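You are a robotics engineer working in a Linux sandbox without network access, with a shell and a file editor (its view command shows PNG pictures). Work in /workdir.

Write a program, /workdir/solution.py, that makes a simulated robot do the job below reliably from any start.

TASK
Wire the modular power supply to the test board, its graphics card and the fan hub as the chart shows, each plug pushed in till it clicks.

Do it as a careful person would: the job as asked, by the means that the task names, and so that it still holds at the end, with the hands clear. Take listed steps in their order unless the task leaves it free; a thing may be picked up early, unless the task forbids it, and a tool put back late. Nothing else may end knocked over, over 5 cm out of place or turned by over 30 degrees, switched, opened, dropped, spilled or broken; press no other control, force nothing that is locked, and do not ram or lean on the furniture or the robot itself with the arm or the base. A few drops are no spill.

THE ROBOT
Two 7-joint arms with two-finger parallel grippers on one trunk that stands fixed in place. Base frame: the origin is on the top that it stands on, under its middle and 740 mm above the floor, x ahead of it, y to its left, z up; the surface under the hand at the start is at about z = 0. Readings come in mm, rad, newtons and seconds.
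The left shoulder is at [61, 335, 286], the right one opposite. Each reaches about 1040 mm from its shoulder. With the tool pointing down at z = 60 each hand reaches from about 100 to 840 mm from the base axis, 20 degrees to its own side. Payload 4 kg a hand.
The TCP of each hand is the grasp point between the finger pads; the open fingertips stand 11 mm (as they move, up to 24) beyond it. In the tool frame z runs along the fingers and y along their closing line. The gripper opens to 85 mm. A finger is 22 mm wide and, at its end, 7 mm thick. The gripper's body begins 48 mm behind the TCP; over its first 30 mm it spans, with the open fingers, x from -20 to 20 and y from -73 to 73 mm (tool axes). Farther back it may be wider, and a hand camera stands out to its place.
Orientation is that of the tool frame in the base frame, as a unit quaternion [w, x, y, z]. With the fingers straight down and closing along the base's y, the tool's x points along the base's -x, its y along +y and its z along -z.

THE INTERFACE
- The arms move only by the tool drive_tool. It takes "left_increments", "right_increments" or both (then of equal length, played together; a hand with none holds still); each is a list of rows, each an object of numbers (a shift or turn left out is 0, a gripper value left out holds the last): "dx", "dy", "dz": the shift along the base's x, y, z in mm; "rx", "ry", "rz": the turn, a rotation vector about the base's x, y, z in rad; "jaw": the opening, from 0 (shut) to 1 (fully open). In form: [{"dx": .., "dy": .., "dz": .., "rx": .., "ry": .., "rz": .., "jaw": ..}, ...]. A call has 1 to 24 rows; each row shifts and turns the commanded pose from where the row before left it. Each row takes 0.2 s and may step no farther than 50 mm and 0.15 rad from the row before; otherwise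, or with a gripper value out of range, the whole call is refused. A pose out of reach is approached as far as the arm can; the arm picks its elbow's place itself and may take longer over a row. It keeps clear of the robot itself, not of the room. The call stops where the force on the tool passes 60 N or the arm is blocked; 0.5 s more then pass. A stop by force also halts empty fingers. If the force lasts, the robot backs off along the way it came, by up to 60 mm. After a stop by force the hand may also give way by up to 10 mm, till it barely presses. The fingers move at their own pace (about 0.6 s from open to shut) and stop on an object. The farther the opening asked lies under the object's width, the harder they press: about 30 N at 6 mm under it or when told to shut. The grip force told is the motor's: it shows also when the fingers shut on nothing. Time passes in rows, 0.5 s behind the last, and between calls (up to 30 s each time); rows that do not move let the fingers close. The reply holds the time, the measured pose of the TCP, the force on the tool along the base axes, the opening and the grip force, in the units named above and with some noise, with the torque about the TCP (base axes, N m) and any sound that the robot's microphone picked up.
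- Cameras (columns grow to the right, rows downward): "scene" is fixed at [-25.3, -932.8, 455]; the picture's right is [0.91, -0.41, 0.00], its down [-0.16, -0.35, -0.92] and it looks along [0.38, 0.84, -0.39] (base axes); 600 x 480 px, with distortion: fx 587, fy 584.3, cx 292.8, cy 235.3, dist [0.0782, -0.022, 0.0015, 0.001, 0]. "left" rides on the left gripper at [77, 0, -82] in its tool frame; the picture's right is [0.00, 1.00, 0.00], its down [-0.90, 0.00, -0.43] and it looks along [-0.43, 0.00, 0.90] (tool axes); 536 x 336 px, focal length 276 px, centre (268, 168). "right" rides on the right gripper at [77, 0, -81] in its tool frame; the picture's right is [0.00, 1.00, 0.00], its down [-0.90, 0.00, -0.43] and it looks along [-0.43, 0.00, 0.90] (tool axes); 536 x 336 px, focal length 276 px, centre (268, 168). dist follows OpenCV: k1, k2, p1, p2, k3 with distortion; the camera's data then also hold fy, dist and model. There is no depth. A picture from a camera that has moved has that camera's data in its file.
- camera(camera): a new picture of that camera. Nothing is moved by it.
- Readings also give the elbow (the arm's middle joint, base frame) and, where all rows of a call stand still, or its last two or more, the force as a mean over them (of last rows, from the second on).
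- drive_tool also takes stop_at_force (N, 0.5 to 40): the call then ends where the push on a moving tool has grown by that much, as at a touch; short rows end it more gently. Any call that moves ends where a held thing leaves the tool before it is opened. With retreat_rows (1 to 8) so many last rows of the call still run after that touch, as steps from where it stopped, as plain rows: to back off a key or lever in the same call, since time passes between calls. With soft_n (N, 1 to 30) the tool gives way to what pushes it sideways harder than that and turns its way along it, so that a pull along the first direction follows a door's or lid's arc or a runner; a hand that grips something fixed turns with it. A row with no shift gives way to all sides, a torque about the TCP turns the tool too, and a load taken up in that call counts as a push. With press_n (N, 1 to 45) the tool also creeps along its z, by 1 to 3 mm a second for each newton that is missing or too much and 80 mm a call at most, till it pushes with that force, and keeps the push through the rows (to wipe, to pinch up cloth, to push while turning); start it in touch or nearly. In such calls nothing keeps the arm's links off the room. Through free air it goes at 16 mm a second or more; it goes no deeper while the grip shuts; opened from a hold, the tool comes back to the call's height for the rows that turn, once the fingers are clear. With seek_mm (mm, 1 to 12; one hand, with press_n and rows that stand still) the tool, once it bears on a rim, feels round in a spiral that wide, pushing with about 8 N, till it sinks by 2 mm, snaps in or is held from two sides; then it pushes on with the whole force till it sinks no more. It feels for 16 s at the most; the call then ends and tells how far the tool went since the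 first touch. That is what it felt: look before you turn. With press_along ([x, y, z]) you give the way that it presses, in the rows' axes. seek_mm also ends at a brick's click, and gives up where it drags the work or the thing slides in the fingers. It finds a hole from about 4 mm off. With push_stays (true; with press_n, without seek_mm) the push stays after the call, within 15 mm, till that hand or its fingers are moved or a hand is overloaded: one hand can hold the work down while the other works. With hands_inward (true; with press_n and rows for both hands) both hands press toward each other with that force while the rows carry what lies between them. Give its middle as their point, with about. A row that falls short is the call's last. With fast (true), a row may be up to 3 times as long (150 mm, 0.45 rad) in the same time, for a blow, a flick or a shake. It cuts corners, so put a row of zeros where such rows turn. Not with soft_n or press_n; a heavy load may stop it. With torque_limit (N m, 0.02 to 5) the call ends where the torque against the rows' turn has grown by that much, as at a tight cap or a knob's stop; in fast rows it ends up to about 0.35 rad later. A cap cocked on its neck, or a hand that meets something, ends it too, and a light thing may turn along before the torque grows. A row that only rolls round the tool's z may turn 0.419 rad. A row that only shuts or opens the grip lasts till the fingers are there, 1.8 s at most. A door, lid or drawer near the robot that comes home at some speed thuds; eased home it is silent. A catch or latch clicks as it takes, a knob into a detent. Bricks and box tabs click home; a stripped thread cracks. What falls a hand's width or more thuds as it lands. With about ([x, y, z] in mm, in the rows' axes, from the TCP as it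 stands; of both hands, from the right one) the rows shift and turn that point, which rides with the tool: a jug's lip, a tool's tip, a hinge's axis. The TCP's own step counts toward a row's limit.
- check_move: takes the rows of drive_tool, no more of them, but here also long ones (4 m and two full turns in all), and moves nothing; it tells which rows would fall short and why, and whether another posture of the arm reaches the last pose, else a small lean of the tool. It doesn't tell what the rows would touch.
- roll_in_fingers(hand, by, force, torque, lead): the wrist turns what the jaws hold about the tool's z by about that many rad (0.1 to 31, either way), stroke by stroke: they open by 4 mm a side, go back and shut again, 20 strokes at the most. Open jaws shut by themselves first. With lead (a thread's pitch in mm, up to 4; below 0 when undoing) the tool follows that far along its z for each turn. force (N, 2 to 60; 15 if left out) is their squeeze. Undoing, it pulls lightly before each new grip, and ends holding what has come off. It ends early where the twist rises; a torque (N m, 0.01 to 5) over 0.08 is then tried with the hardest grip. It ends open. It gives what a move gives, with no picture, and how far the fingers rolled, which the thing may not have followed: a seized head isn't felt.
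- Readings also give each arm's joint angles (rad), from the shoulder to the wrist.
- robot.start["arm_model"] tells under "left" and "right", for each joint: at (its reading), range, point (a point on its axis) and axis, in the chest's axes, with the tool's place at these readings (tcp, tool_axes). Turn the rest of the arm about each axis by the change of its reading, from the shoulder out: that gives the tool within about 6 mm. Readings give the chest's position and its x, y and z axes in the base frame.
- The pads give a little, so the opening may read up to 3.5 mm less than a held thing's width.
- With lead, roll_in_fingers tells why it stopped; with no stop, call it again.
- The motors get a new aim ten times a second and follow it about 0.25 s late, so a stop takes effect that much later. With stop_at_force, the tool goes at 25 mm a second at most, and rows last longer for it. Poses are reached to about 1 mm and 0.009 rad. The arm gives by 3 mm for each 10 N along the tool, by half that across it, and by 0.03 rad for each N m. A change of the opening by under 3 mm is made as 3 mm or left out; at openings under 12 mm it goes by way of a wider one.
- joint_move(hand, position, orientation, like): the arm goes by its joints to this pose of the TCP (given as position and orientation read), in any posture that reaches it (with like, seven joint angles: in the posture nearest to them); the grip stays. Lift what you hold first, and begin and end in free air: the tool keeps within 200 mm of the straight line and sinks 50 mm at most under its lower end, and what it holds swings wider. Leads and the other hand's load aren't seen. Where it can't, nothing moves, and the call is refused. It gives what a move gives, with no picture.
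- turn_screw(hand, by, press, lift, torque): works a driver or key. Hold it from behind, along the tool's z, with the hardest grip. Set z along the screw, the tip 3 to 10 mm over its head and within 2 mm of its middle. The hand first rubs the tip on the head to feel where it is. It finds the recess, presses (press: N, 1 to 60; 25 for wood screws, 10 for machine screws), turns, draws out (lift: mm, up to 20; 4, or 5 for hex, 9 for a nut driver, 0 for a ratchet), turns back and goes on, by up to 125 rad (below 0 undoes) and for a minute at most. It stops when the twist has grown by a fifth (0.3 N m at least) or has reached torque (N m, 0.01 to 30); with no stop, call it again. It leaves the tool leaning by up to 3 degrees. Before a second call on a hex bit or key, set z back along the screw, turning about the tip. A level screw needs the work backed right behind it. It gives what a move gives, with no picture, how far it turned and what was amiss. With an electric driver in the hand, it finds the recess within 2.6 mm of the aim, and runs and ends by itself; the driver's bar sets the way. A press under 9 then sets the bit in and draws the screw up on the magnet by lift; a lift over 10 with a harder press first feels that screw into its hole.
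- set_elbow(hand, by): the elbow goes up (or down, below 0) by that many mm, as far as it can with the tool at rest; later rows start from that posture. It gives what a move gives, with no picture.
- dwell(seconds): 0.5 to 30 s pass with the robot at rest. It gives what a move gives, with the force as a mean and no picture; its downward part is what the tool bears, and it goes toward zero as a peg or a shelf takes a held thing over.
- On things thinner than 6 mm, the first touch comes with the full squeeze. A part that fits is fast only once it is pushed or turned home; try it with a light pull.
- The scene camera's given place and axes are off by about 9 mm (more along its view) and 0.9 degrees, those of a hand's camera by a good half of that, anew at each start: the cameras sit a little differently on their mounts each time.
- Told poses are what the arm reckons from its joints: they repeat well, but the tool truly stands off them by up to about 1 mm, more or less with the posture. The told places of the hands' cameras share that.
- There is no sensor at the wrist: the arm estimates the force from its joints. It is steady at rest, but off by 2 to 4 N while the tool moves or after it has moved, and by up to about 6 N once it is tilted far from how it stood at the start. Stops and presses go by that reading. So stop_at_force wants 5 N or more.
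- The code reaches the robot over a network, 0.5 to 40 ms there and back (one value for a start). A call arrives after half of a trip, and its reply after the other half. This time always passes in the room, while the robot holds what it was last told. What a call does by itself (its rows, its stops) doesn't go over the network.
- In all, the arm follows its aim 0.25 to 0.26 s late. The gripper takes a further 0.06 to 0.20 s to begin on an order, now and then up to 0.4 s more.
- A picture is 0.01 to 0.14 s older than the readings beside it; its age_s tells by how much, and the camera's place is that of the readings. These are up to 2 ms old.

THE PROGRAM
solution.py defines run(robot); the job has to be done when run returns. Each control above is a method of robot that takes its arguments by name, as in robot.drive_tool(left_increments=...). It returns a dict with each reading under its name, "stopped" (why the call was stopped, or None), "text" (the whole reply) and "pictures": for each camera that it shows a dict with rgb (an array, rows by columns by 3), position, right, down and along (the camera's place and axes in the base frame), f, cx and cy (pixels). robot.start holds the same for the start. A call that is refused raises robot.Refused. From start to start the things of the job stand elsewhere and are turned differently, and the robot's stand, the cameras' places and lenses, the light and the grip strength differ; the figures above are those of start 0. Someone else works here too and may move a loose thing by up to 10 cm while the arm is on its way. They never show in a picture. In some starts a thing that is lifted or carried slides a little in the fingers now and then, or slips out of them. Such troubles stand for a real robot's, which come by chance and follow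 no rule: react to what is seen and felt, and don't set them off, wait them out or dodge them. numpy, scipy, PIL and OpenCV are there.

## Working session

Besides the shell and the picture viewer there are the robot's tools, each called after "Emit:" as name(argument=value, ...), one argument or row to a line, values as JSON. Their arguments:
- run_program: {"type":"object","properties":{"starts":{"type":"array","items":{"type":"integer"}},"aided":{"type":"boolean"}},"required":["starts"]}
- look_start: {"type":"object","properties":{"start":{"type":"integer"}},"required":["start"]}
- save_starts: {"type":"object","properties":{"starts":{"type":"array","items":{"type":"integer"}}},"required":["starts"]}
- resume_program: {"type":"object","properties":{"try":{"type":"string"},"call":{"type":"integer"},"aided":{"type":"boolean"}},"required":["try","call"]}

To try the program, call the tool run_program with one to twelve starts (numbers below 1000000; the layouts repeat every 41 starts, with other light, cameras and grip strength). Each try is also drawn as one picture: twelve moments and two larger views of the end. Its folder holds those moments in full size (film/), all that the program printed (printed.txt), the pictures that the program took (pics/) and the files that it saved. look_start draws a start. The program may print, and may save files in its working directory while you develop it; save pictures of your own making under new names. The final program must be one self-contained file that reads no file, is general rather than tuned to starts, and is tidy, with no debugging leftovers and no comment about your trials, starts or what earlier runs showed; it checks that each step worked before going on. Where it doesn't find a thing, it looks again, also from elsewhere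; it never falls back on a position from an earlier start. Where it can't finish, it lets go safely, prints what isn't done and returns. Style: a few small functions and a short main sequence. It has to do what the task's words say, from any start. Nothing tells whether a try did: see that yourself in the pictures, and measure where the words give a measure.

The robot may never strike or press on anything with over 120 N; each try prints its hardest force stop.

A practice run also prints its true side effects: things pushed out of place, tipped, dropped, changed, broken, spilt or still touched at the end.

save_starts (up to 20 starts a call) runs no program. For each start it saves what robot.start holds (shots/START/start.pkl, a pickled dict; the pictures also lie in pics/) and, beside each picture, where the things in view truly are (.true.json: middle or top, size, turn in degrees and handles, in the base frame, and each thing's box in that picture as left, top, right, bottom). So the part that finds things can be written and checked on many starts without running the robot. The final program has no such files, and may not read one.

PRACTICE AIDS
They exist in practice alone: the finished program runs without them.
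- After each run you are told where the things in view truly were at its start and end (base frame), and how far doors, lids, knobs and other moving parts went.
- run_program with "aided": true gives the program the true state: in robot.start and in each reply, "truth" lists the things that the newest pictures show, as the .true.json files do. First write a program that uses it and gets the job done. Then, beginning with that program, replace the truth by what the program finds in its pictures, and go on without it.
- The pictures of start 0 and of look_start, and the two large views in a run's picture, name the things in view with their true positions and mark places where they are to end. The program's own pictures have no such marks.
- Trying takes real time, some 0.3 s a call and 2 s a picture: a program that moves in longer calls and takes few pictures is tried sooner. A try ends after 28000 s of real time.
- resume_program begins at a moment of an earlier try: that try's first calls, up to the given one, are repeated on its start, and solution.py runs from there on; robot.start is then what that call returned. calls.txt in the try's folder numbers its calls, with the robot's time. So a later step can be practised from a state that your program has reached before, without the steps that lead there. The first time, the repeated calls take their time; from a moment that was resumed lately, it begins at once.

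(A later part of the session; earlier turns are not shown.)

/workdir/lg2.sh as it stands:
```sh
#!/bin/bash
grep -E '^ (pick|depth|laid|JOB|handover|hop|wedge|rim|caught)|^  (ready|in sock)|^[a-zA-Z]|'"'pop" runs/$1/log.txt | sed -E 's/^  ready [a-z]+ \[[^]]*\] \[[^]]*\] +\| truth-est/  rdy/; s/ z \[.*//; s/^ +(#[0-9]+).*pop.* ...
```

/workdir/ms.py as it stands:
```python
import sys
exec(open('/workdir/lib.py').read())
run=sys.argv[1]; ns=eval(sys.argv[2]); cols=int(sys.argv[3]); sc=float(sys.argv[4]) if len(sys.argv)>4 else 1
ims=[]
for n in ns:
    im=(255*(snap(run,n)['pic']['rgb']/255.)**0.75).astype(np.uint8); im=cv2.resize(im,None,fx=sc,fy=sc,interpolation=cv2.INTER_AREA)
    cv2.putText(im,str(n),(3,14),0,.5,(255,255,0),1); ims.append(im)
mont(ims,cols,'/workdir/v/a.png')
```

Emit:
run_program(
  starts=[176,189,185,192,203,166,167,168,170,171,172,174],
  aided=true,
)

```text
start 176: the program ran to its end; ended at 1623 s after 826 calls; force stops 0; side effects: none; picture: runs/042_start176/film.png
truly, at the start (base frame, mm): twenty-four-pin power lead middle [209.0, -324.0, 8.0]; black twenty-four-pin plug middle [302.0, -273.0, 7.0], turned -89.0 degrees; black twenty-four-pin plug middle [304.0, -359.0, 7.0], turned -89.0 degrees; eight-pin power lead middle [218.0, 149.0, 4.0]; white eight-pin plug middle [333.0, 168.0, 7.0], turned -94.0 degrees; white eight-pin plug middle [330.0, 116.0, 7.0], turned -94.0 degrees; six-pin power lead middle [120.0, 232.0, 4.0]; red six-pin plug middle [228.0, 252.0, 7.0], turned -92.0 degrees; red six-pin plug middle [226.0, 202.0, 7.0], turned -92.0 degrees; four-pin power lead middle [359.0, -431.0, 3.0]; blue four-pin plug middle [455.0, -441.0, 7.0], turned -117.0 degrees; blue four-pin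 plug middle [431.0, -490.0, 7.0], turned -117.0 degrees; wiring chart middle [521.0, 175.0, 133.0], turned -87.0 degrees
truly, at the end (base frame, mm): twenty-four-pin power lead middle [300.0, -130.0, 62.0]; black twenty-four-pin plug middle [318.0, -206.0, 32.0], turned -93.0 degrees; black twenty-four-pin plug middle [297.0, -106.0, 42.0], turned 180.0 degrees; eight-pin power lead middle [288.0, -88.0, 70.0]; white eight-pin plug middle [319.0, -207.0, 66.0], turned -90.0 degrees; white eight-pin plug middle [363.0, 17.0, 43.0], turned -89.0 degrees; six-pin power lead middle [244.0, -166.0, 107.0]; red six-pin plug middle [319.0, -283.0, 66.0], turned -90.0 degrees; red six-pin plug middle [200.0, -88.0, 126.0], turned 90.0 degrees; four-pin power lead middle [191.0, -264.0, 46.0]; blue four-pin plug middle [319.0, -283.0, 32.0], turned -90.0 degrees; blue four-pin plug middle [179.0, -243.0, 36.0], turned -90.0 degrees
8 ok; 0 pops; bla-t:plug has turned in the fingers

start 189: the program ran to its end; ended at 2165 s after 1183 calls; force stops 0; side effects: none; picture: runs/042_start189/film.png
truly, at the start (base frame, mm): twenty-four-pin power lead middle [190.0, -407.0, 6.0]; black twenty-four-pin plug middle [252.0, -324.0, 7.0], turned -61.0 degrees; black twenty-four-pin plug middle [293.0, -400.0, 7.0], turned -61.0 degrees; eight-pin power lead middle [87.0, 176.0, 4.0]; white eight-pin plug middle [203.0, 162.0, 7.0], turned -110.0 degrees; white eight-pin plug middle [185.0, 113.0, 7.0], turned -110.0 degrees; six-pin power lead middle [201.0, 285.0, 4.0]; red six-pin plug middle [309.0, 303.0, 7.0], turned -93.0 degrees; red six-pin plug middle [306.0, 253.0, 7.0], turned -93.0 degrees; four-pin power lead middle [334.0, -470.0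, 3.0]; blue four-pin plug middle [428.0, -497.0, 7.0], turned -127.0 degrees; blue four-pin plug middle [395.0, -540.0, 7.0], turned -127.0 degrees; wiring chart middle [456.0, 100.0, 133.0], turned -91.0 degrees
truly, at the end (base frame, mm): twenty-four-pin power lead middle [212.0, -128.0, 72.0]; black twenty-four-pin plug middle [268.0, -207.0, 32.0], turned -91.0 degrees; black twenty-four-pin plug middle [247.0, -107.0, 42.0], turned 180.0 degrees; eight-pin power lead middle [267.0, -108.0, 70.0]; white eight-pin plug middle [314.0, 16.0, 42.0], turned -90.0 degrees; white eight-pin plug middle [268.0, -207.0, 66.0], turned -91.0 degrees; six-pin power lead middle [183.0, -157.0, 98.0]; red six-pin plug middle [269.0, -283.0, 66.0], turned -90.0 degrees; red six-pin plug middle [149.0, -89.0, 126.0], turned 90.0 degrees; four-pin power lead middle [141.0, -261.0, 47.0]; blue four-pin plug middle [269.0, -283.0, 32.0], turned -91.0 degrees; blue four-pin plug middle [129.0, -243.0, 36.0], turned -90.0 degrees
8 ok; 0 pops; bla-t:plug must be taken anew; blu-p:plug must be taken anew

start 185: the program ran to its end; ended at 1674 s after 846 calls; force stops 0; side effects: none; picture: runs/042_start185/film.png
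truly, at the start (base frame, mm): twenty-four-pin power lead middle [138.0, -218.0, 14.0]; black twenty-four-pin plug middle [240.0, -226.0, 7.0], turned -119.0 degrees; black twenty-four-pin plug middle [198.0, -301.0, 7.0], turned -119.0 degrees; eight-pin power lead middle [84.0, 223.0, 4.0]; white eight-pin plug middle [201.0, 223.0, 7.0], turned -103.0 degrees; white eight-pin plug middle [189.0, 172.0, 7.0], turned -103.0 degrees; six-pin power lead middle [219.0, 310.0, 4.0]; red six-pin plug middle [320.0, 267.0, 7.0], turned -126.0 degrees; red six-pin plug middle [290.0, 227.0, 7.0], turned -126.0 degrees; four-pin power lead middle [211.0, -439.0, 3.0]; blue four-pin plug middle [293.0, -390.0, 7.0], turned -75.0 degrees; blue four-pin plug middle [306.0, -442.0, 7.0], turned -75.0 degrees; wiring chart middle [492.0, 173.0, 133.0], turned -88.0 degrees
truly, at the end (base frame, mm): twenty-four-pin power lead middle [229.0, -74.0, 70.0]; black twenty-four-pin plug middle [268.0, -157.0, 32.0], turned -92.0 degrees; eight-pin power lead middle [242.0, -49.0, 58.0]; white eight-pin plug middle [269.0, -157.0, 66.0], turned -90.0 degrees; white eight-pin plug middle [313.0, 67.0, 42.0], turned -89.0 degrees; six-pin power lead middle [199.0, -120.0, 111.0]; red six-pin plug middle [269.0, -233.0, 66.0], turned -90.0 degrees; red six-pin plug middle [149.0, -38.0, 126.0], turned 89.0 degrees; four-pin power lead middle [147.0, -193.0, 43.0]; blue four-pin plug middle [269.0, -233.0, 32.0], turned -90.0 degrees; blue four-pin plug middle [129.0, -193.0, 36.0], turned -90.0 degrees
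8 ok; 0 pops; blu-p:plug must be taken anew

start 192: the program ran to its end; ended at 2908 s after 1451 calls; force stops 0; side effects: none; picture: runs/042_start192/film.png
truly, at the start (base frame, mm): twenty-four-pin power lead middle [309.0, -294.0, 6.0]; black twenty-four-pin plug middle [403.0, -251.0, 7.0], turned -90.0 degrees; black twenty-four-pin plug middle [403.0, -337.0, 7.0], turned -90.0 degrees; eight-pin power lead middle [340.0, 269.0, 4.0]; white eight-pin plug middle [454.0, 294.0, 7.0], turned -91.0 degrees; white eight-pin plug middle [454.0, 242.0, 7.0], turned -91.0 degrees; six-pin power lead middle [340.0, 421.0, 4.0]; red six-pin plug middle [442.0, 379.0, 7.0], turned -125.0 degrees; red six-pin plug middle [413.0, 339.0, 7.0], turned -125.0 degrees; four-pin power lead middle [359.0, -422.0, 3.0]; blue four-pin plug middle [454.0, -422.0, 7.0], turned -106.0 degrees; blue four-pin plug middle [439.0, -474.0, 7.0], turned -106.0 degrees; wiring chart middle [614.0, 253.0, 133.0], turned -82.0 degrees
truly, at the end (base frame, mm): twenty-four-pin power lead middle [376.0, -25.0, 66.0]; black twenty-four-pin plug middle [418.0, -107.0, 32.0], turned -91.0 degrees; black twenty-four-pin plug middle [397.0, -7.0, 42.0], turned -180.0 degrees; eight-pin power lead middle [384.0, 16.0, 75.0]; white eight-pin plug middle [419.0, -107.0, 66.0], turned -91.0 degrees; white eight-pin plug middle [463.0, 117.0, 42.0], turned -90.0 degrees; six-pin power lead middle [408.0, -129.0, 52.0]; red six-pin plug middle [393.0, -55.0, 10.0], turned -11.0 degrees; red six-pin plug middle [416.0, -184.0, 65.0], turned -86.0 degrees; four-pin power lead middle [290.0, -161.0, 44.0]; blue four-pin plug middle [419.0, -183.0, 32.0], turned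 -90.0 degrees; blue four-pin plug middle [279.0, -143.0, 36.0], turned -90.0 degrees
8 ok; 2 pops; as found; red-p:jaws missed the plug; red-p:plug must be taken anew; red-p:plug slipped out of the finger; the red plug came out of the test bo; red-t:no free way for the left arm; red-t:no hand can get at the red plu; red-t:no hand can get at the red plu; red-t:no hand can get at the red plu; abort

start 203: the program ran to its end; ended at 1811 s after 928 calls; force stops 0; side effects: none; picture: runs/042_start203/film.png
truly, at the start (base frame, mm): twenty-four-pin power lead middle [334.0, -355.0, 6.0]; black twenty-four-pin plug middle [397.0, -273.0, 7.0], turned -62.0 degrees; black twenty-four-pin plug middle [437.0, -349.0, 7.0], turned -62.0 degrees; eight-pin power lead middle [245.0, 213.0, 4.0]; white eight-pin plug middle [352.0, 261.0, 7.0], turned -79.0 degrees; white eight-pin plug middle [362.0, 210.0, 7.0], turned -79.0 degrees; six-pin power lead middle [253.0, 323.0, 4.0]; red six-pin plug middle [360.0, 349.0, 7.0], turned -90.0 degrees; red six-pin plug middle [360.0, 299.0, 7.0], turned -90.0 degrees; four-pin power lead middle [418.0, -473.0, 3.0]; blue four-pin plug middle [496.0, -419.0, 7.0], turned -71.0 degrees; blue four-pin plug middle [513.0, -470.0, 7.0], turned -71.0 degrees; wiring chart middle [629.0, 202.0, 133.0], turned -90.0 degrees
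truly, at the end (base frame, mm): twenty-four-pin power lead middle [351.0, -39.0, 74.0]; black twenty-four-pin plug middle [419.0, -107.0, 32.0], turned -90.0 degrees; eight-pin power lead middle [376.0, 11.0, 96.0]; white eight-pin plug middle [419.0, -107.0, 66.0], turned -91.0 degrees; six-pin power lead middle [348.0, -67.0, 112.0]; red six-pin plug middle [419.0, -183.0, 66.0], turned -90.0 degrees; red six-pin plug middle [299.0, 12.0, 126.0], turned 91.0 degrees; four-pin power lead middle [289.0, -160.0, 46.0]; blue four-pin plug middle [419.0, -183.0, 32.0], turned -90.0 degrees; blue four-pin plug middle [278.0, -143.0, 36.0], turned -90.0 degrees
8 ok; 0 pops; blu-p:plug slipped out of the finger; blu-f:right arm was stopped: stopped; blu-f:right arm was stopped: stopped

start 166: the program ran to its end; ended at 1810 s after 955 calls; force stops 0; side effects: none; picture: runs/042_start166/film.png
truly, at the start (base frame, mm): twenty-four-pin power lead middle [281.0, -302.0, 6.0]; black twenty-four-pin plug middle [354.0, -228.0, 7.0], turned -69.0 degrees; black twenty-four-pin plug middle [384.0, -309.0, 7.0], turned -69.0 degrees; eight-pin power lead middle [220.0, 248.0, 4.0]; white eight-pin plug middle [336.0, 263.0, 7.0], turned -96.0 degrees; white eight-pin plug middle [331.0, 212.0, 7.0], turned -96.0 degrees; six-pin power lead middle [236.0, 339.0, 4.0]; red six-pin plug middle [319.0, 412.0, 7.0], turned -62.0 degrees; red six-pin plug middle [342.0, 368.0, 7.0], turned -62.0 degrees; four-pin power lead middle [462.0, -406.0, 3.0]; blue four-pin plug middle [553.0, -436.0, 7.0], turned -125.0 degrees; blue four-pin plug middle [522.0, -480.0, 7.0], turned -125.0 degrees; wiring chart middle [599.0, 243.0, 133.0], turned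 -82.0 degrees
truly, at the end (base frame, mm): twenty-four-pin power lead middle [372.0, -25.0, 69.0]; black twenty-four-pin plug middle [419.0, -107.0, 33.0], turned -90.0 degrees; black twenty-four-pin plug middle [397.0, -7.0, 42.0], turned 180.0 degrees; eight-pin power lead middle [416.0, -23.0, 72.0]; white eight-pin plug middle [464.0, 116.0, 42.0], turned -90.0 degrees; white eight-pin plug middle [419.0, -107.0, 65.0], turned -89.0 degrees; six-pin power lead middle [351.0, -78.0, 111.0]; red six-pin plug middle [419.0, -183.0, 65.0], turned -90.0 degrees; red six-pin plug middle [299.0, 12.0, 126.0], turned 89.0 degrees; four-pin power lead middle [295.0, -147.0, 43.0]; blue four-pin plug middle [419.0, -183.0, 32.0], turned -90.0 degrees; blue four-pin plug middle [279.0, -143.0, 36.0], turned -90.0 degrees
8 ok; 0 pops;

start 167: the program ran to its end; ended at 1559 s after 816 calls; force stops 0; side effects: none; picture: runs/042_start167/film.png
truly, at the start (base frame, mm): twenty-four-pin power lead middle [353.0, -325.0, 6.0]; black twenty-four-pin plug middle [426.0, -252.0, 7.0], turned -70.0 degrees; black twenty-four-pin plug middle [456.0, -333.0, 7.0], turned -70.0 degrees; eight-pin power lead middle [250.0, 298.0, 4.0]; white eight-pin plug middle [363.0, 329.0, 7.0], turned -88.0 degrees; white eight-pin plug middle [365.0, 277.0, 7.0], turned -88.0 degrees; six-pin power lead middle [210.0, 410.0, 4.0]; red six-pin plug middle [312.0, 450.0, 7.0], turned -82.0 degrees; red six-pin plug middle [319.0, 400.0, 7.0], turned -82.0 degrees; four-pin power lead middle [190.0, -412.0, 3.0]; blue four-pin plug middle [265.0, -353.0, 7.0], turned -68.0 degrees; blue four-pin plug middle [285.0, -403.0, 7.0], turned -68.0 degrees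; wiring chart middle [572.0, 221.0, 133.0], turned -88.0 degrees
truly, at the end (base frame, mm): twenty-four-pin power lead middle [351.0, 16.0, 63.0]; black twenty-four-pin plug middle [369.0, -57.0, 32.0], turned -91.0 degrees; black twenty-four-pin plug middle [347.0, 44.0, 42.0], turned 180.0 degrees; eight-pin power lead middle [336.0, 62.0, 70.0]; white eight-pin plug middle [369.0, -57.0, 66.0], turned -90.0 degrees; white eight-pin plug middle [413.0, 167.0, 42.0], turned -89.0 degrees; six-pin power lead middle [299.0, -25.0, 111.0]; red six-pin plug middle [369.0, -133.0, 66.0], turned -89.0 degrees; red six-pin plug middle [249.0, 62.0, 126.0], turned 89.0 degrees; four-pin power lead middle [244.0, -97.0, 37.0]; blue four-pin plug middle [369.0, -133.0, 32.0], turned -90.0 degrees; blue four-pin plug middle [228.0, -93.0, 36.0], turned -90.0 degrees
8 ok; 0 pops;

start 168: the program ran to its end; ended at 2528 s after 1234 calls; force stops 0; side effects: none; picture: runs/042_start168/film.png
truly, at the start (base frame, mm): twenty-four-pin power lead middle [243.0, -254.0, 6.0]; black twenty-four-pin plug middle [346.0, -262.0, 7.0], turned -119.0 degrees; black twenty-four-pin plug middle [305.0, -338.0, 7.0], turned -119.0 degrees; eight-pin power lead middle [226.0, 225.0, 4.0]; white eight-pin plug middle [343.0, 236.0, 7.0], turned -97.0 degrees; white eight-pin plug middle [336.0, 185.0, 7.0], turned -97.0 degrees; six-pin power lead middle [236.0, 353.0, 4.0]; red six-pin plug middle [346.0, 358.0, 7.0], turned -100.0 degrees; red six-pin plug middle [336.0, 309.0, 7.0], turned -100.0 degrees; four-pin power lead middle [448.0, -310.0, 3.0]; blue four-pin plug middle [539.0, -282.0, 7.0], turned -89.0 degrees; blue four-pin plug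 middle [540.0, -336.0, 7.0], turned -89.0 degrees; wiring chart middle [599.0, 257.0, 133.0], turned -89.0 degrees
truly, at the end (base frame, mm): twenty-four-pin power lead middle [358.0, -29.0, 72.0]; black twenty-four-pin plug middle [419.0, -107.0, 32.0], turned -90.0 degrees; black twenty-four-pin plug middle [397.0, -6.0, 42.0], turned -180.0 degrees; eight-pin power lead middle [427.0, -18.0, 71.0]; white eight-pin plug middle [464.0, 117.0, 42.0], turned -91.0 degrees; white eight-pin plug middle [418.0, -107.0, 65.0], turned -91.0 degrees; six-pin power lead middle [349.0, -71.0, 108.0]; red six-pin plug middle [419.0, -183.0, 65.0], turned -90.0 degrees; red six-pin plug middle [300.0, 12.0, 126.0], turned 90.0 degrees; four-pin power lead middle [331.0, -142.0, 66.0]; blue four-pin plug middle [279.0, -143.0, 36.0], turned -90.0 degrees; blue four-pin plug middle [412.0, -188.0, 30.0], turned -75.0 degrees
8 ok; 0 pops; :plug has turned in the fingers; blu-f:plug must be taken anew; blu-f:plug must be taken anew; blu-f:plug must be taken anew; blu-f:plug must be taken anew; blu-f:plug must be taken anew; whi-p:plug has turned in the fingers; red-t:plug slipped out of the finger; red-p:right arm was stopped: stopped

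start 170: the program ran to its end; ended at 1531 s after 757 calls; force stops 0; side effects: none; picture: runs/042_start170/film.png
truly, at the start (base frame, mm): twenty-four-pin power lead middle [309.0, -234.0, 6.0]; black twenty-four-pin plug middle [412.0, -233.0, 7.0], turned -114.0 degrees; black twenty-four-pin plug middle [378.0, -312.0, 7.0], turned -114.0 degrees; eight-pin power lead middle [256.0, 274.0, 4.0]; white eight-pin plug middle [360.0, 327.0, 7.0], turned -76.0 degrees; white eight-pin plug middle [373.0, 277.0, 7.0], turned -76.0 degrees; six-pin power lead middle [337.0, 379.0, 4.0]; red six-pin plug middle [441.0, 382.0, 7.0], turned -91.0 degrees; red six-pin plug middle [440.0, 332.0, 7.0], turned -91.0 degrees; four-pin power lead middle [343.0, -366.0, 3.0]; blue four-pin plug middle [440.0, -345.0, 7.0], turned -109.0 degrees; blue four-pin plug middle [422.0, -396.0, 7.0], turned -109.0 degrees; wiring chart middle [622.0, 265.0, 133.0], turned -94.0 degrees
truly, at the end (base frame, mm): twenty-four-pin power lead middle [367.0, 26.0, 70.0]; black twenty-four-pin plug middle [418.0, -57.0, 33.0], turned -90.0 degrees; black twenty-four-pin plug middle [397.0, 44.0, 42.0], turned -180.0 degrees; eight-pin power lead middle [385.0, 62.0, 72.0]; white eight-pin plug middle [419.0, -57.0, 65.0], turned -90.0 degrees; white eight-pin plug middle [463.0, 167.0, 42.0], turned -90.0 degrees; six-pin power lead middle [357.0, -44.0, 132.0]; red six-pin plug middle [419.0, -133.0, 66.0], turned -89.0 degrees; red six-pin plug middle [299.0, 62.0, 126.0], turned 89.0 degrees; four-pin power lead middle [300.0, -102.0, 42.0]; blue four-pin plug middle [418.0, -133.0, 32.0], turned -90.0 degrees; blue four-pin plug middle [279.0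, -93.0, 36.0], turned -90.0 degrees; red seal ring middle [156.0, -750.0, 15.0], turned -90.0 degrees
8 ok; 0 pops;

start 171: the program ran to its end; ended at 1511 s after 791 calls; force stops 0; side effects: none; picture: runs/042_start171/film.png
truly, at the start (base frame, mm): twenty-four-pin power lead middle [235.0, -265.0, 6.0]; black twenty-four-pin plug middle [336.0, -246.0, 7.0], turned -104.0 degrees; black twenty-four-pin plug middle [316.0, -330.0, 7.0], turned -104.0 degrees; eight-pin power lead middle [214.0, 249.0, 4.0]; white eight-pin plug middle [330.0, 267.0, 7.0], turned -94.0 degrees; white eight-pin plug middle [326.0, 215.0, 7.0], turned -94.0 degrees; six-pin power lead middle [327.0, 314.0, 4.0]; red six-pin plug middle [431.0, 303.0, 7.0], turned -100.0 degrees; red six-pin plug middle [422.0, 254.0, 7.0], turned -100.0 degrees; four-pin power lead middle [284.0, -428.0, 3.0]; blue four-pin plug middle [376.0, -454.0, 7.0], turned -122.0 degrees; blue four-pin plug middle [347.0, -500.0, 7.0], turned -122.0 degrees; wiring chart middle [571.0, 191.0, 133.0], turned -91.0 degrees
truly, at the end (base frame, mm): twenty-four-pin power lead middle [328.0, -25.0, 61.0]; black twenty-four-pin plug middle [369.0, -107.0, 32.0], turned -91.0 degrees; black twenty-four-pin plug middle [347.0, -7.0, 42.0], turned -180.0 degrees; eight-pin power lead middle [335.0, 12.0, 70.0]; white eight-pin plug middle [369.0, -107.0, 66.0], turned -90.0 degrees; white eight-pin plug middle [413.0, 117.0, 42.0], turned -90.0 degrees; six-pin power lead middle [301.0, -70.0, 107.0]; red six-pin plug middle [369.0, -183.0, 66.0], turned -90.0 degrees; red six-pin plug middle [250.0, 12.0, 126.0], turned 89.0 degrees; four-pin power lead middle [245.0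, -146.0, 44.0]; blue four-pin plug middle [369.0, -183.0, 32.0], turned -90.0 degrees; blue four-pin plug middle [229.0, -143.0, 36.0], turned -90.0 degrees
8 ok; 0 pops;

start 172: the program ran to its end; ended at 2605 s after 1420 calls; force stops 0; side effects: none; picture: runs/042_start172/film.png
truly, at the start (base frame, mm): twenty-four-pin power lead middle [287.0, -305.0, 6.0]; black twenty-four-pin plug middle [386.0, -275.0, 7.0], turned -97.0 degrees; black twenty-four-pin plug middle [375.0, -360.0, 7.0], turned -97.0 degrees; eight-pin power lead middle [250.0, 229.0, 4.0]; white eight-pin plug middle [366.0, 246.0, 7.0], turned -94.0 degrees; white eight-pin plug middle [362.0, 195.0, 7.0], turned -94.0 degrees; six-pin power lead middle [268.0, 344.0, 4.0]; red six-pin plug middle [339.0, 428.0, 7.0], turned -53.0 degrees; red six-pin plug middle [369.0, 388.0, 7.0], turned -53.0 degrees; four-pin power lead middle [429.0, -378.0, 3.0]; blue four-pin plug middle [474.0, -290.0, 7.0], turned -52.0 degrees; blue four-pin plug middle [507.0, -333.0, 7.0], turned -52.0 degrees; wiring chart middle [619.0, 184.0, 133.0], turned -89.0 degrees
truly, at the end (base frame, mm): twenty-four-pin power lead middle [352.0, -39.0, 78.0]; black twenty-four-pin plug middle [418.0, -107.0, 33.0], turned -91.0 degrees; black twenty-four-pin plug middle [397.0, -7.0, 42.0], turned 180.0 degrees; eight-pin power lead middle [406.0, -14.0, 92.0]; white eight-pin plug middle [419.0, -107.0, 65.0], turned -90.0 degrees; six-pin power lead middle [338.0, -98.0, 126.0]; red six-pin plug middle [300.0, 12.0, 126.0], turned 90.0 degrees; red six-pin plug middle [418.0, -183.0, 65.0], turned -92.0 degrees; four-pin power lead middle [291.0, -166.0, 45.0]; blue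 four-pin plug middle [419.0, -183.0, 32.0], turned -90.0 degrees; blue four-pin plug middle [279.0, -144.0, 36.0], turned -90.0 degrees
9 ok; 1 pops; whi-p:plug slipped out of the finger; whi-p:plug did not find the socket; red-p:plug must be taken anew; red-p:lead is caught; the red plug came out of the test bo

start 174: the program ran to its end; ended at 1680 s after 879 calls; force stops 0; side effects: none; picture: runs/042_start174/film.png
truly, at the start (base frame, mm): twenty-four-pin power lead middle [310.0, -333.0, 6.0]; black twenty-four-pin plug middle [379.0, -256.0, 7.0], turned -66.0 degrees; black twenty-four-pin plug middle [414.0, -334.0, 7.0], turned -66.0 degrees; eight-pin power lead middle [243.0, 220.0, 4.0]; white eight-pin plug middle [350.0, 267.0, 7.0], turned -79.0 degrees; white eight-pin plug middle [360.0, 216.0, 7.0], turned -79.0 degrees; six-pin power lead middle [217.0, 382.0, 4.0]; red six-pin plug middle [327.0, 375.0, 7.0], turned -107.0 degrees; red six-pin plug middle [313.0, 327.0, 7.0], turned -107.0 degrees; four-pin power lead middle [268.0, -455.0, 3.0]; blue four-pin plug middle [363.0, -448.0, 7.0], turned -102.0 degrees; blue four-pin plug middle [352.0, -500.0, 7.0], turned -102.0 degrees; wiring chart middle [605.0, 217.0, 133.0], turned -88.0 degrees
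truly, at the end (base frame, mm): twenty-four-pin power lead middle [370.0, -21.0, 65.0]; black twenty-four-pin plug middle [418.0, -107.0, 32.0], turned -91.0 degrees; black twenty-four-pin plug middle [397.0, -6.0, 42.0], turned -180.0 degrees; eight-pin power lead middle [382.0, 9.0, 71.0]; white eight-pin plug middle [419.0, -107.0, 66.0], turned -90.0 degrees; white eight-pin plug middle [463.0, 117.0, 42.0], turned -90.0 degrees; six-pin power lead middle [326.0, -78.0, 98.0]; red six-pin plug middle [418.0, -183.0, 66.0], turned -89.0 degrees; red six-pin plug middle [299.0, 12.0, 126.0], turned 90.0 degrees; four-pin power lead middle [294.0, -148.0, 43.0]; blue four-pin plug middle [419.0, -183.0, 32.0], turned -91.0 degrees; blue four-pin plug middle [278.0, -143.0, 36.0], turned -90.0 degrees
8 ok; 0 pops; red-p:something is in the way of the
```

```bash
cd /workdir; ./lg2.sh 042_start168; ./lg2.sh 042_start192; cat t79.py
```

```text
 |bench [512.8 -143.4 0. 0. 0. 0.3] [0.45 0.51]
 |socket l body 0 38 |rdy [-0.1 0.7 0.1] y0 t87 |rim -0.6~1.7 |d12.4 T |ok bla-p
 |handover r nose -50 85 |handover 29 |XX bla-t plug has turned in the fingers |laid 371 -248
 |handover r nose 0 80 |handover 28 |rdy [-0.8 -0.6 -0.8] y270 t4 |rim -0.8~3.5 |d9.1 T |ok bla-t
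 |socket r body 0 36 |rdy [-0.6 -0.4 -0.1] y0 t88 |rim 0.4~4.1 |d9.5 T |ok blu-p
 |table r lead 0 143 |XX blu-f plug must be taken anew |laid 410 -281
 |table r body 170 110 |XX blu-f plug must be taken anew |laid 417 -323
 |table r body 170 127 |XX blu-f plug must be taken anew |laid 348 -257
 |table r lead 0 117 |XX blu-f plug must be taken anew |laid 417 -342
 |table r lead 0 134 |XX blu-f plug must be taken anew |laid 293 -299
 |handover r flat 0 58 |handover 20 |rdy [1.1 -0.4 0.7] y0 t0 |rim -1.1~2.9 |d8.7 T |ok blu-f
 |handover r nose 10 53 |handover 21 |rdy [0.4 0.2 -1.3] y0 t4 |rim -0.4~3.4 |d10.3 T |ok whi-t
 |handover r flat 160 94 |handover 37 |XX whi-p plug has turned in the fingers |laid 417 335
 |handover l nose 150 111 |handover 38 |rdy [0.7 0.9 -0.1] y-1 t89 |rim -0.5~4.2 |d8.5 T |ok whi-p
 |handover r nose 0 69 |XX red-t plug slipped out of the fingers
 |handover r nose 0 79 |handover 20 |rdy [-0.9 -0.4 1.2] y181 t1 |rim 0.5~4.3 |d9.5 T |ok red-t
 |handover r flat 20 95 |handover 29 |XX red-p right arm was stopped: stopped (right hand): the he
 |handover l flat 20 106 |handover 35 |rdy [-0.7 -0.4 -1.3] y-1 t97 |rim -0.1~5.5 |d10.4 T |ok red-p
 |bench [514.5 -143.3 0. 0. 0. 0.4] [0.43 0.53]
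 |socket r body 0 32 |rdy [0.5 -0.1 0. ] y0 t90 |rim -0.6~2.7 |d8.4 T |ok bla-p
 |handover r nose 0 74 |handover 30 |rdy [-0. -0.3 1.7] y270 t1 |rim 0.7~4.0 |d9.6 T |ok bla-t
 |socket r body 0 40 |rdy [0.8 0.3 -0. ] y0 t88 |rim 0.1~4.0 |d9.2 T |ok blu-p
 |handover r nose 0 61 |handover 22 |rdy [-0.9 -0.3 0.5] y-1 t3 |rim 0.0~4.3 |d9.4 T |ok blu-f
 |handover r nose 0 44 |handover 20 |rdy [-0.1 -0.4 -0.1] y0 t2 |rim 0.6~4.3 |d9.7 T |ok whi-t
 |socket l body 0 65 |rdy [-0.1 -1. 0.6] y1 t89 |rdy [-0.6 -0.4 0.2] y1 t89 |rim 0.2~4.8 |d9.6 T |ok whi-p
 |handover l nose -10 81 |handover 27 |rdy [0.7 1.2 0.1] y179 t3 |rim -2.2~3.6 |d7.0 T |ok red-t
 |table l body 160 149 |XX red-p plug must be taken anew
 |handover r flat 20 108 |handover 26 |XX red-p no free way for the left arm |POP#805 |laid 164 122 |in?-0.98,0.2 |the red plug came out of the test board
 |in?-0.89,-3.4 |socket l body 60 59 |rdy [0.9 0.2 0.6] y180 t1 |rdy [-0.3 0.1 1.6] y180 t1 |rim -0.5~4.8 |d8.4 T |ok red-t
 |XX red-p no loose red plug was found
 |table l lead 0 126 |XX red-p jaws missed the plug
 |table l lead 45 130 |XX red-p plug must be taken anew |laid 384 259
 |handover l nose -50 82 |handover 16 |POP#1264 |rdy [1.1 0.2 -0.3] y0 t89 |rim 4.5 |rim 4.7~-0.0~0.2~-0.2~-2.0~-2.8~-3.1~-3.1~-4.0 |XX red-p plug slipped out of the fingers |in?-0.42,-3.7 |the red plug came out of the test board
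 |in?-0.55,-3.1 |socket l body 60 92 |XX red-t no free way for the left arm
 |XX red-t no hand can get at the red plug
 |XX red-t no hand can get at the red plug
 |XX red-t no hand can get at the red plug |abort |Not done: the red plug is not in the test board. |Not done: the red plug is not in the power supply.
exec(open('/workdir/lib.py').read())
# follow the true place of seated plugs through a run
for run in sys.argv[2:]:
    last=None
    for f in sorted(glob.glob(f'runs/{run}/snap_[0-9]*.pkl')):
        s=pickle.load(open(f,'rb')); st=s['state']
        if not st or 'test board' not in st['things']: continue
        colour,fx=sys.argv[1].split(',')
        S=st['things'][fx][0]@FIXTURES[fx].sockets[colour]
        for t in s['truth'] or []:
            if t['name'].startswith(colour) and 'plug' in t['name'] and norm(t['centre']-S[:3,3])<25:
                now=(t['centre'],t['yaw'],t['tilt'])
                if now!=last: print(run,f[-7:-4],st['call'],*now,len(st['seated']))
                last=now
```

```bash
cd /workdir; python3 t79.py "blue,power supply" 042_start168; grep -n "stopped (\|was stopped" runs/042_start168/log.txt runs/042_start203/log.txt | cut -c1-420; grep -n "^ JOB" runs/042_start168/log.txt | tr '\n' ' '
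```

```text
042_start168 047 336 [419.0, -183.0, 32.0] -89.0 89 3
042_start168 054 388 [413.0, -187.0, 30.0] -77.0 94 3
042_start168 068 498 [413.0, -187.0, 30.0] -76.0 94 3
042_start168 082 602 [413.0, -187.0, 30.0] -75.0 95 3
042_start168 094 685 [412.0, -187.0, 30.0] -75.0 95 4
042_start168 129 948 [412.0, -188.0, 30.0] -75.0 95 6
runs/042_start168/log.txt:482:    #371 jm r 726.6 [321.6, -254.3, 184.5] e 48.5 q [1.0, 0.9, 1.4, 1.8, 2.6, -1.7, -2.6] dq 0.14 F [8.4, 6.6, -9.4] w 4.8 stopped (right hand): the arm was blocked; the commanded pose is now the measured one 
runs/042_start168/log.txt:1467:    #1141 jm r 2340.7 [379.1, 259.7, 151.9] e 1.4 q [-1.9, -1.2, -2.1, 0.3, 2.2, -1.8, 0.6] dq 0.18 F [0.6, 0.8, 1.3] w 0.0 stopped (right hand): the held thing left the tool; the commanded pose is now the measured one {'heard': 'thud'}
runs/042_start168/log.txt:1468:red plug, power supply: the right arm was stopped: stopped (right hand): the held thing left the tool; the commanded pose is now the measured one
runs/042_start203/log.txt:462:    #358 jm r 742.0 [459.1, -375.7, 120.4] e 15.8 q [0.4, 0.5, 0.7, 2.0, 2.7, -0.8, -0.1] dq 0.05 F [0.2, -0.1, 0.5] w 7.6 stopped (right hand): the held thing left the tool; the commanded pose is now the measured one 
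runs/042_start203/log.txt:463:blue plug, fan hub: the right arm was stopped: stopped (right hand): the held thing left the tool; the commanded pose is now the measured one
runs/042_start203/log.txt:526:    #401 jm r 843.8 [474.6, -382.7, 125.0] e 11.4 q [0.1, 0.6, 0.5, 1.7, 2.7, -1.1, -0.2] dq 0.03 F [0.8, -0.6, 0.5] w 7.2 stopped (right hand): the held thing left the tool; the commanded pose is now the measured one {'heard': 'thud'}
runs/042_start203/log.txt:527:blue plug, fan hub: the right arm was stopped: stopped (right hand): the held thing left the tool; the commanded pose is now the measured one
29: JOB black power supply 0 127: JOB black test board 0 213: JOB black test board 1 328: JOB blue power supply 0 430: JOB blue fan hub 0 497: JOB blue fan hub 1 568: JOB blue fan hub 2 637: JOB blue fan hub 3 701: JOB blue fan hub 4 773: JOB blue fan hub 5 881: JOB white test board 0 1008: JOB white power supply 0 1094: JOB white power supply 1 1213: JOB red test board 0 1284: JOB red test board 1 1406: JOB red power supply 0 1473: JOB red power supply 1 
```

```bash
cd /workdir; sed -n 430,497p runs/042_start168/log.txt | sed -E "s/ T \[[^]]*\]//; s/, /,/g; s/\{'head pan[^}]*\}//" | cut -c1-190; python3 ms.py 042_start168 "[47,48,49,50,51,52,53,54,55]" 3 0.9
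```

```text
 JOB blue fan hub 0
    #333 jm r 645.2 [387.4,-392.2,307.8] e 0.8 q [-2.7,-0.6,-1.8,1.5,2.7,-1.8,0.8] dq 0.06 F [-0.5,0.7,0.6] w 36.8  
    #334 jm r 647.6 [380.6,-192.9,200.8] e 0.5 q [-2.7,-0.9,-2.3,1.5,2.5,-2.0,0.3] dq 0.09 F [0.9,1.7,1.3] w 36.8  
    #335 jm r 649.1 [351.4,-178.8,76.2] e 0.7 q [-2.6,-1.1,-2.3,1.6,2.3,-1.7,0.4] dq 0.04 F [1.2,1.5,1.0] w 36.8  
    #336 snap 47 right
    #337 jm r 650.9 [385.9,-212.3,200.9] e 0.4 q [-2.7,-0.9,-2.3,1.4,2.5,-2.0,0.3] dq 0.09 F [1.2,2.5,0.7] w 36.8  
    #338 jm r 653.2 [370.5,-191.0,204.8] e 0.4 q [-2.6,-0.8,-2.3,1.5,2.5,-1.9,-0.3] dq 0.1 F [1.5,1.3,-0.6] w 36.8  
    #339 jm r 655.6 [355.3,-173.7,209.9] e 0.6 q [-2.4,-0.8,-2.2,1.5,2.6,-1.8,-0.9] dq 0.12 F [1.7,1.5,1.3] w 36.8  
    #340 jm r 657.8 [329.3,-169.7,81.1] e 0.2 q [-2.4,-1.0,-2.2,1.7,2.4,-1.6,-0.7] dq 0.03 F [0.7,1.2,0.0] w 36.8  
    #341 snap 48 right
 fixture fan hub [ 271.  -143.2    0.     0.     0.     0.1] [-0.9  1.3  0.   0.   0.  -0.1] [0.46 0.48]
    #342 jm r 663.6 [363.8,-190.7,210.6] e 0.4 q [-2.4,-0.8,-2.1,1.5,2.6,-1.9,-0.8] dq 0.07 F [0.7,1.5,0.5] w 36.8  
    #343 jm r 665.2 [362.5,-271.6,238.4] e 0.5 q [-2.4,-0.6,-1.7,1.8,2.4,-1.7,-1.0] dq 0.05 F [0.1,0.2,0.0] w 36.8  
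    #344 jm r 666.7 [343.9,-342.1,252.4] e 0.9 q [-2.5,-0.4,-1.4,2.2,2.3,-1.5,-1.2] dq 0.05 F [-0.5,0.6,1.4] w 36.8  
    #345 snap 49 right
    #346 jm r 669.0 [353.9,-290.1,252.5] e 0.8 q [-2.0,-0.5,-1.4,2.1,2.4,-1.4,-1.4] dq 0.05 F [0.5,-0.4,-0.6] w 36.8  
    #347 jm r 671.0 [361.1,-201.4,273.9] e 0.8 q [-1.5,-0.6,-1.3,2.0,2.5,-1.3,-1.5] dq 0.05 F [-0.1,-0.6,-0.2] w 36.8  
    #348 snap 50 right
  spot blue [ 504.7 -239.7   22.1] [0 0 0] | truth-est [  8.1   5.7 -16.9] yaw 168.0 tilt 97 z [-1.0,16.0]
    #349 jm r 673.8 [424.5,-277.6,306.4] e 1.2 q [-1.3,0.0,-1.1,2.0,2.7,-1.0,-1.4] dq 0.06 F [-1.0,-0.7,-0.2] w 36.8  
    #350 jm r 675.6 [465.7,-323.0,210.0] e 0.6 q [-1.1,0.5,-0.8,2.0,2.6,-0.7,-1.1] dq 0.1 F [0.5,0.7,1.8] w 36.8  
    #351 jm r 677.7 [478.6,-296.5,65.7] e 1.0 q [-0.9,0.9,-0.7,2.1,2.6,-0.3,-0.8] dq 0.09 F [0.4,1.2,1.2] w 36.8  
    #352 snap 51 right
    #353 jm r 680.3 [469.5,-327.7,210.3] e 0.5 q [-1.0,0.4,-0.6,2.0,2.5,-0.8,-0.9] dq 0.03 F [-0.4,-0.4,0.1] w 36.8  
    #354 jm r 682.6 [508.7,-308.7,196.5] e 0.9 q [-0.3,0.6,-0.1,1.6,2.6,-1.2,-1.2] dq 0.05 F [2.0,1.2,1.5] w 36.8  
    #355 jm r 684.8 [530.1,-276.2,221.3] e 0.8 q [0.3,0.7,0.5,1.3,2.7,-1.6,-1.5] dq 0.04 F [1.7,1.0,0.0] w 36.8  
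    #356 jm r 686.3 [519.6,-270.1,95.9] e 0.8 q [0.3,0.8,0.4,1.5,2.7,-1.2,-1.4] dq 0.05 F [0.3,-0.4,1.1] w 36.8  
    #357 snap 52 right
  plug blue [ 511.9 -235.8   10.4] [-11  -8 178] 0.1 0.35 0.8 | truth-est [ 0.3 -0.3  0.5] yaw 168.0 tilt 97 z [-1.0,16.0]
  option table left lead 0 [-1.   0.2 -0. ] -121 57.0 2.5 153.2
  option table left lead 0 [ 1.  -0.2  0. ] -121 57.0 6.4 155.2
  option table left lead 0 [-1.   0.2 -0.1] -111 62.9 2.7 159.3
  option table left lead 0 [ 1.  -0.2  0.1] -111 62.9 6.7 161.3
  option table left lead 0 [-1.   0.1 -0.1] -101 65.8 6.3 164.0
  option table right lead 0 [ 1.  -0.2  0. ] -121 57.0 2.5 143.2
  option table right lead 0 [-1.   0.2 -0. ] -121 57.0 2.7 143.3
 pick table right lead 0 -121 [ 511.9 -235.8   10.4  176.5  -17.6   11.7] 143
    #358 dr r 695.3 [519.6,-270.3,96.3] F [0.4,-0.4,1.1] w 19.6 0.0   
    #359 jm r 697.1 [526.7,-275.5,221.2] e 0.9 q [0.3,0.7,0.5,1.3,2.7,-1.5,-1.5] dq 0.05 F [0.0,0.8,-0.6] w 19.6  
    #360 jm r 699.6 [454.9,-232.1,210.9] e 0.7 q [0.9,0.6,1.0,1.7,2.7,-1.3,-2.2] dq 0.03 F [1.4,0.7,0.1] w 19.6  
    #361 jm r 701.9 [382.1,-218.6,224.9] e 0.8 q [1.5,0.5,1.7,2.1,2.5,-1.1,-2.7] dq 0.1 F [-0.6,0.6,-0.1] w 19.6  
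    #362 jm r 704.2 [386.5,-218.8,86.5] e 0.5 q [1.1,0.6,1.1,2.3,2.2,-0.7,-2.5] dq 0.05 F [0.1,0.6,1.2] w 19.6  
    #363 dr r 706.1 [387.2,-219.9,50.9] F [0.8,0.2,-0.4] w 19.6 0.1 {'stop_at_force': 20}  
    #364 snap 53 right
  refit blue [ 512.  -235.6   10.4] [-12  -8 179] [ 0.1 -0.3 -0.  -0.1 -0.   0.9] 7 7 [0.13 0.52] | truth-est [0.3 0.1 0.5] yaw 168.0 tilt 97 z [-1.0,16.0]
    #365 dr r 708.0 [388.3,-218.4,41.5] F [-0.8,-1.2,-0.8] w 19.6 0.1 {'stop_at_force': 20}  
    #366 dr r 709.7 [387.3,-219.0,26.0] F [0.1,-0.1,1.1] w 19.6 0.0 {'stop_at_force': 8}  
    #367 dr r 711.2 [387.3,-219.0,26.0] F [-0.4,0.4,1.4] w 4.8 34.8   
    #368 dr r 713.7 [387.5,-219.4,75.9] F [-0.1,-0.2,-0.1] w 4.8 34.7 {'stop_at_force': 20}  
blue plug,fan hub: the plug must be taken anew
    #369 jm r 722.1 [387.7,-219.1,131.4] e 0.9 q [1.2,0.5,1.2,2.2,2.4,-0.8,-2.7] dq 0.07 F [-0.5,0.7,-2.3] w 4.8  
    #370 jm r 724.6 [341.6,-253.4,170.2] e 0.5 q [1.2,0.7,1.4,2.0,2.6,-1.4,-2.7] dq 0.04 F [1.0,1.1,-2.0] w 4.8  
    #371 jm r 726.6 [321.6,-254.3,184.5] e 48.5 q [1.0,0.9,1.4,1.8,2.6,-1.7,-2.6] dq 0.14 F [8.4,6.6,-9.4] w 4.8 stopped (right hand): the arm was blocked; the commanded pose is now the meas
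    #372 jm r 734.8 [325.8,-252.3,196.2] e 7.1 q [1.0,0.8,1.3,1.8,2.6,-1.6,-2.7] dq 0.04 F [11.0,8.3,-18.6] w 4.8  
    #373 jm r 735.8 [322.4,-253.8,184.5] e 0.9 q [1.0,0.9,1.4,1.8,2.6,-1.7,-2.6] dq 0.0 F [2.6,3.0,-2.6] w 4.8  
    #374 jm r 743.8 [325.7,-252.2,197.1] e 5.7 q [1.0,0.8,1.3,1.8,2.6,-1.6,-2.7] dq 0.04 F [10.5,7.0,-16.1] w 4.8  
    #375 jm r 744.9 [322.5,-253.6,185.1] e 0.6 q [1.0,0.9,1.4,1.8,2.6,-1.7,-2.6] dq 0.01 F [1.1,2.4,-0.2] w 4.8  
 laid [ 410.4 -281.9   12.   163.1  -20.7  -43.8]
    #376 dr r 750.2 [322.1,-253.6,98.2] F [0.4,1.5,1.0] w 4.4 35.1 {'stop_at_force': 8}  
    #377 dr r 751.1 [322.1,-253.6,98.2] F [0.4,1.4,1.0] w 18.4 0.0   
    #378 jm r 752.6 [330.5,-251.9,213.8] e 0.7 q [1.0,0.9,1.4,1.8,2.6,-1.8,-2.6] dq 0.03 F [0.3,1.9,0.4] w 18.4  
    #379 jm r 755.2 [346.7,-319.0,227.1] e 0.5 q [0.4,0.6,1.0,1.7,2.6,-1.7,-1.9] dq 0.03 F [0.5,2.4,-0.7] w 18.4  
    #380 jm r 757.8 [349.4,-388.6,276.7] e 0.5 q [-0.2,0.4,0.5,1.7,2.7,-1.7,-1.3] dq 0.01 F [0.4,2.9,0.4] w 18.4  
    #381 jm r 760.5 [325.9,-453.1,344.5] e 0.7 q [-0.8,0.2,0.1,1.7,2.7,-1.7,-0.6] dq 0.03 F [1.2,0.7,1.1] w 18.4  
    #382 jm r 763.1 [287.1,-492.3,403.1] e 0.8 q [-1.3,0.0,-0.2,1.6,2.7,-1.7,0.1] dq 0.14 F [1.5,1.4,0.2] w 18.4  
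    #383 jm r 765.6 [263.0,-513.6,426.3] e 0.5 q [-1.9,-0.2,-0.7,1.6,2.8,-1.7,0.7] dq 0.1 F [0.4,1.3,-0.1] w 18.4  
    #384 jm r 768.2 [250.1,-549.6,400.0] e 0.4 q [-2.6,-0.3,-1.2,1.6,2.8,-1.7,1.4] dq 0.07 F [0.2,0.6,0.9] w 18.4  
 JOB blue fan hub 1
```

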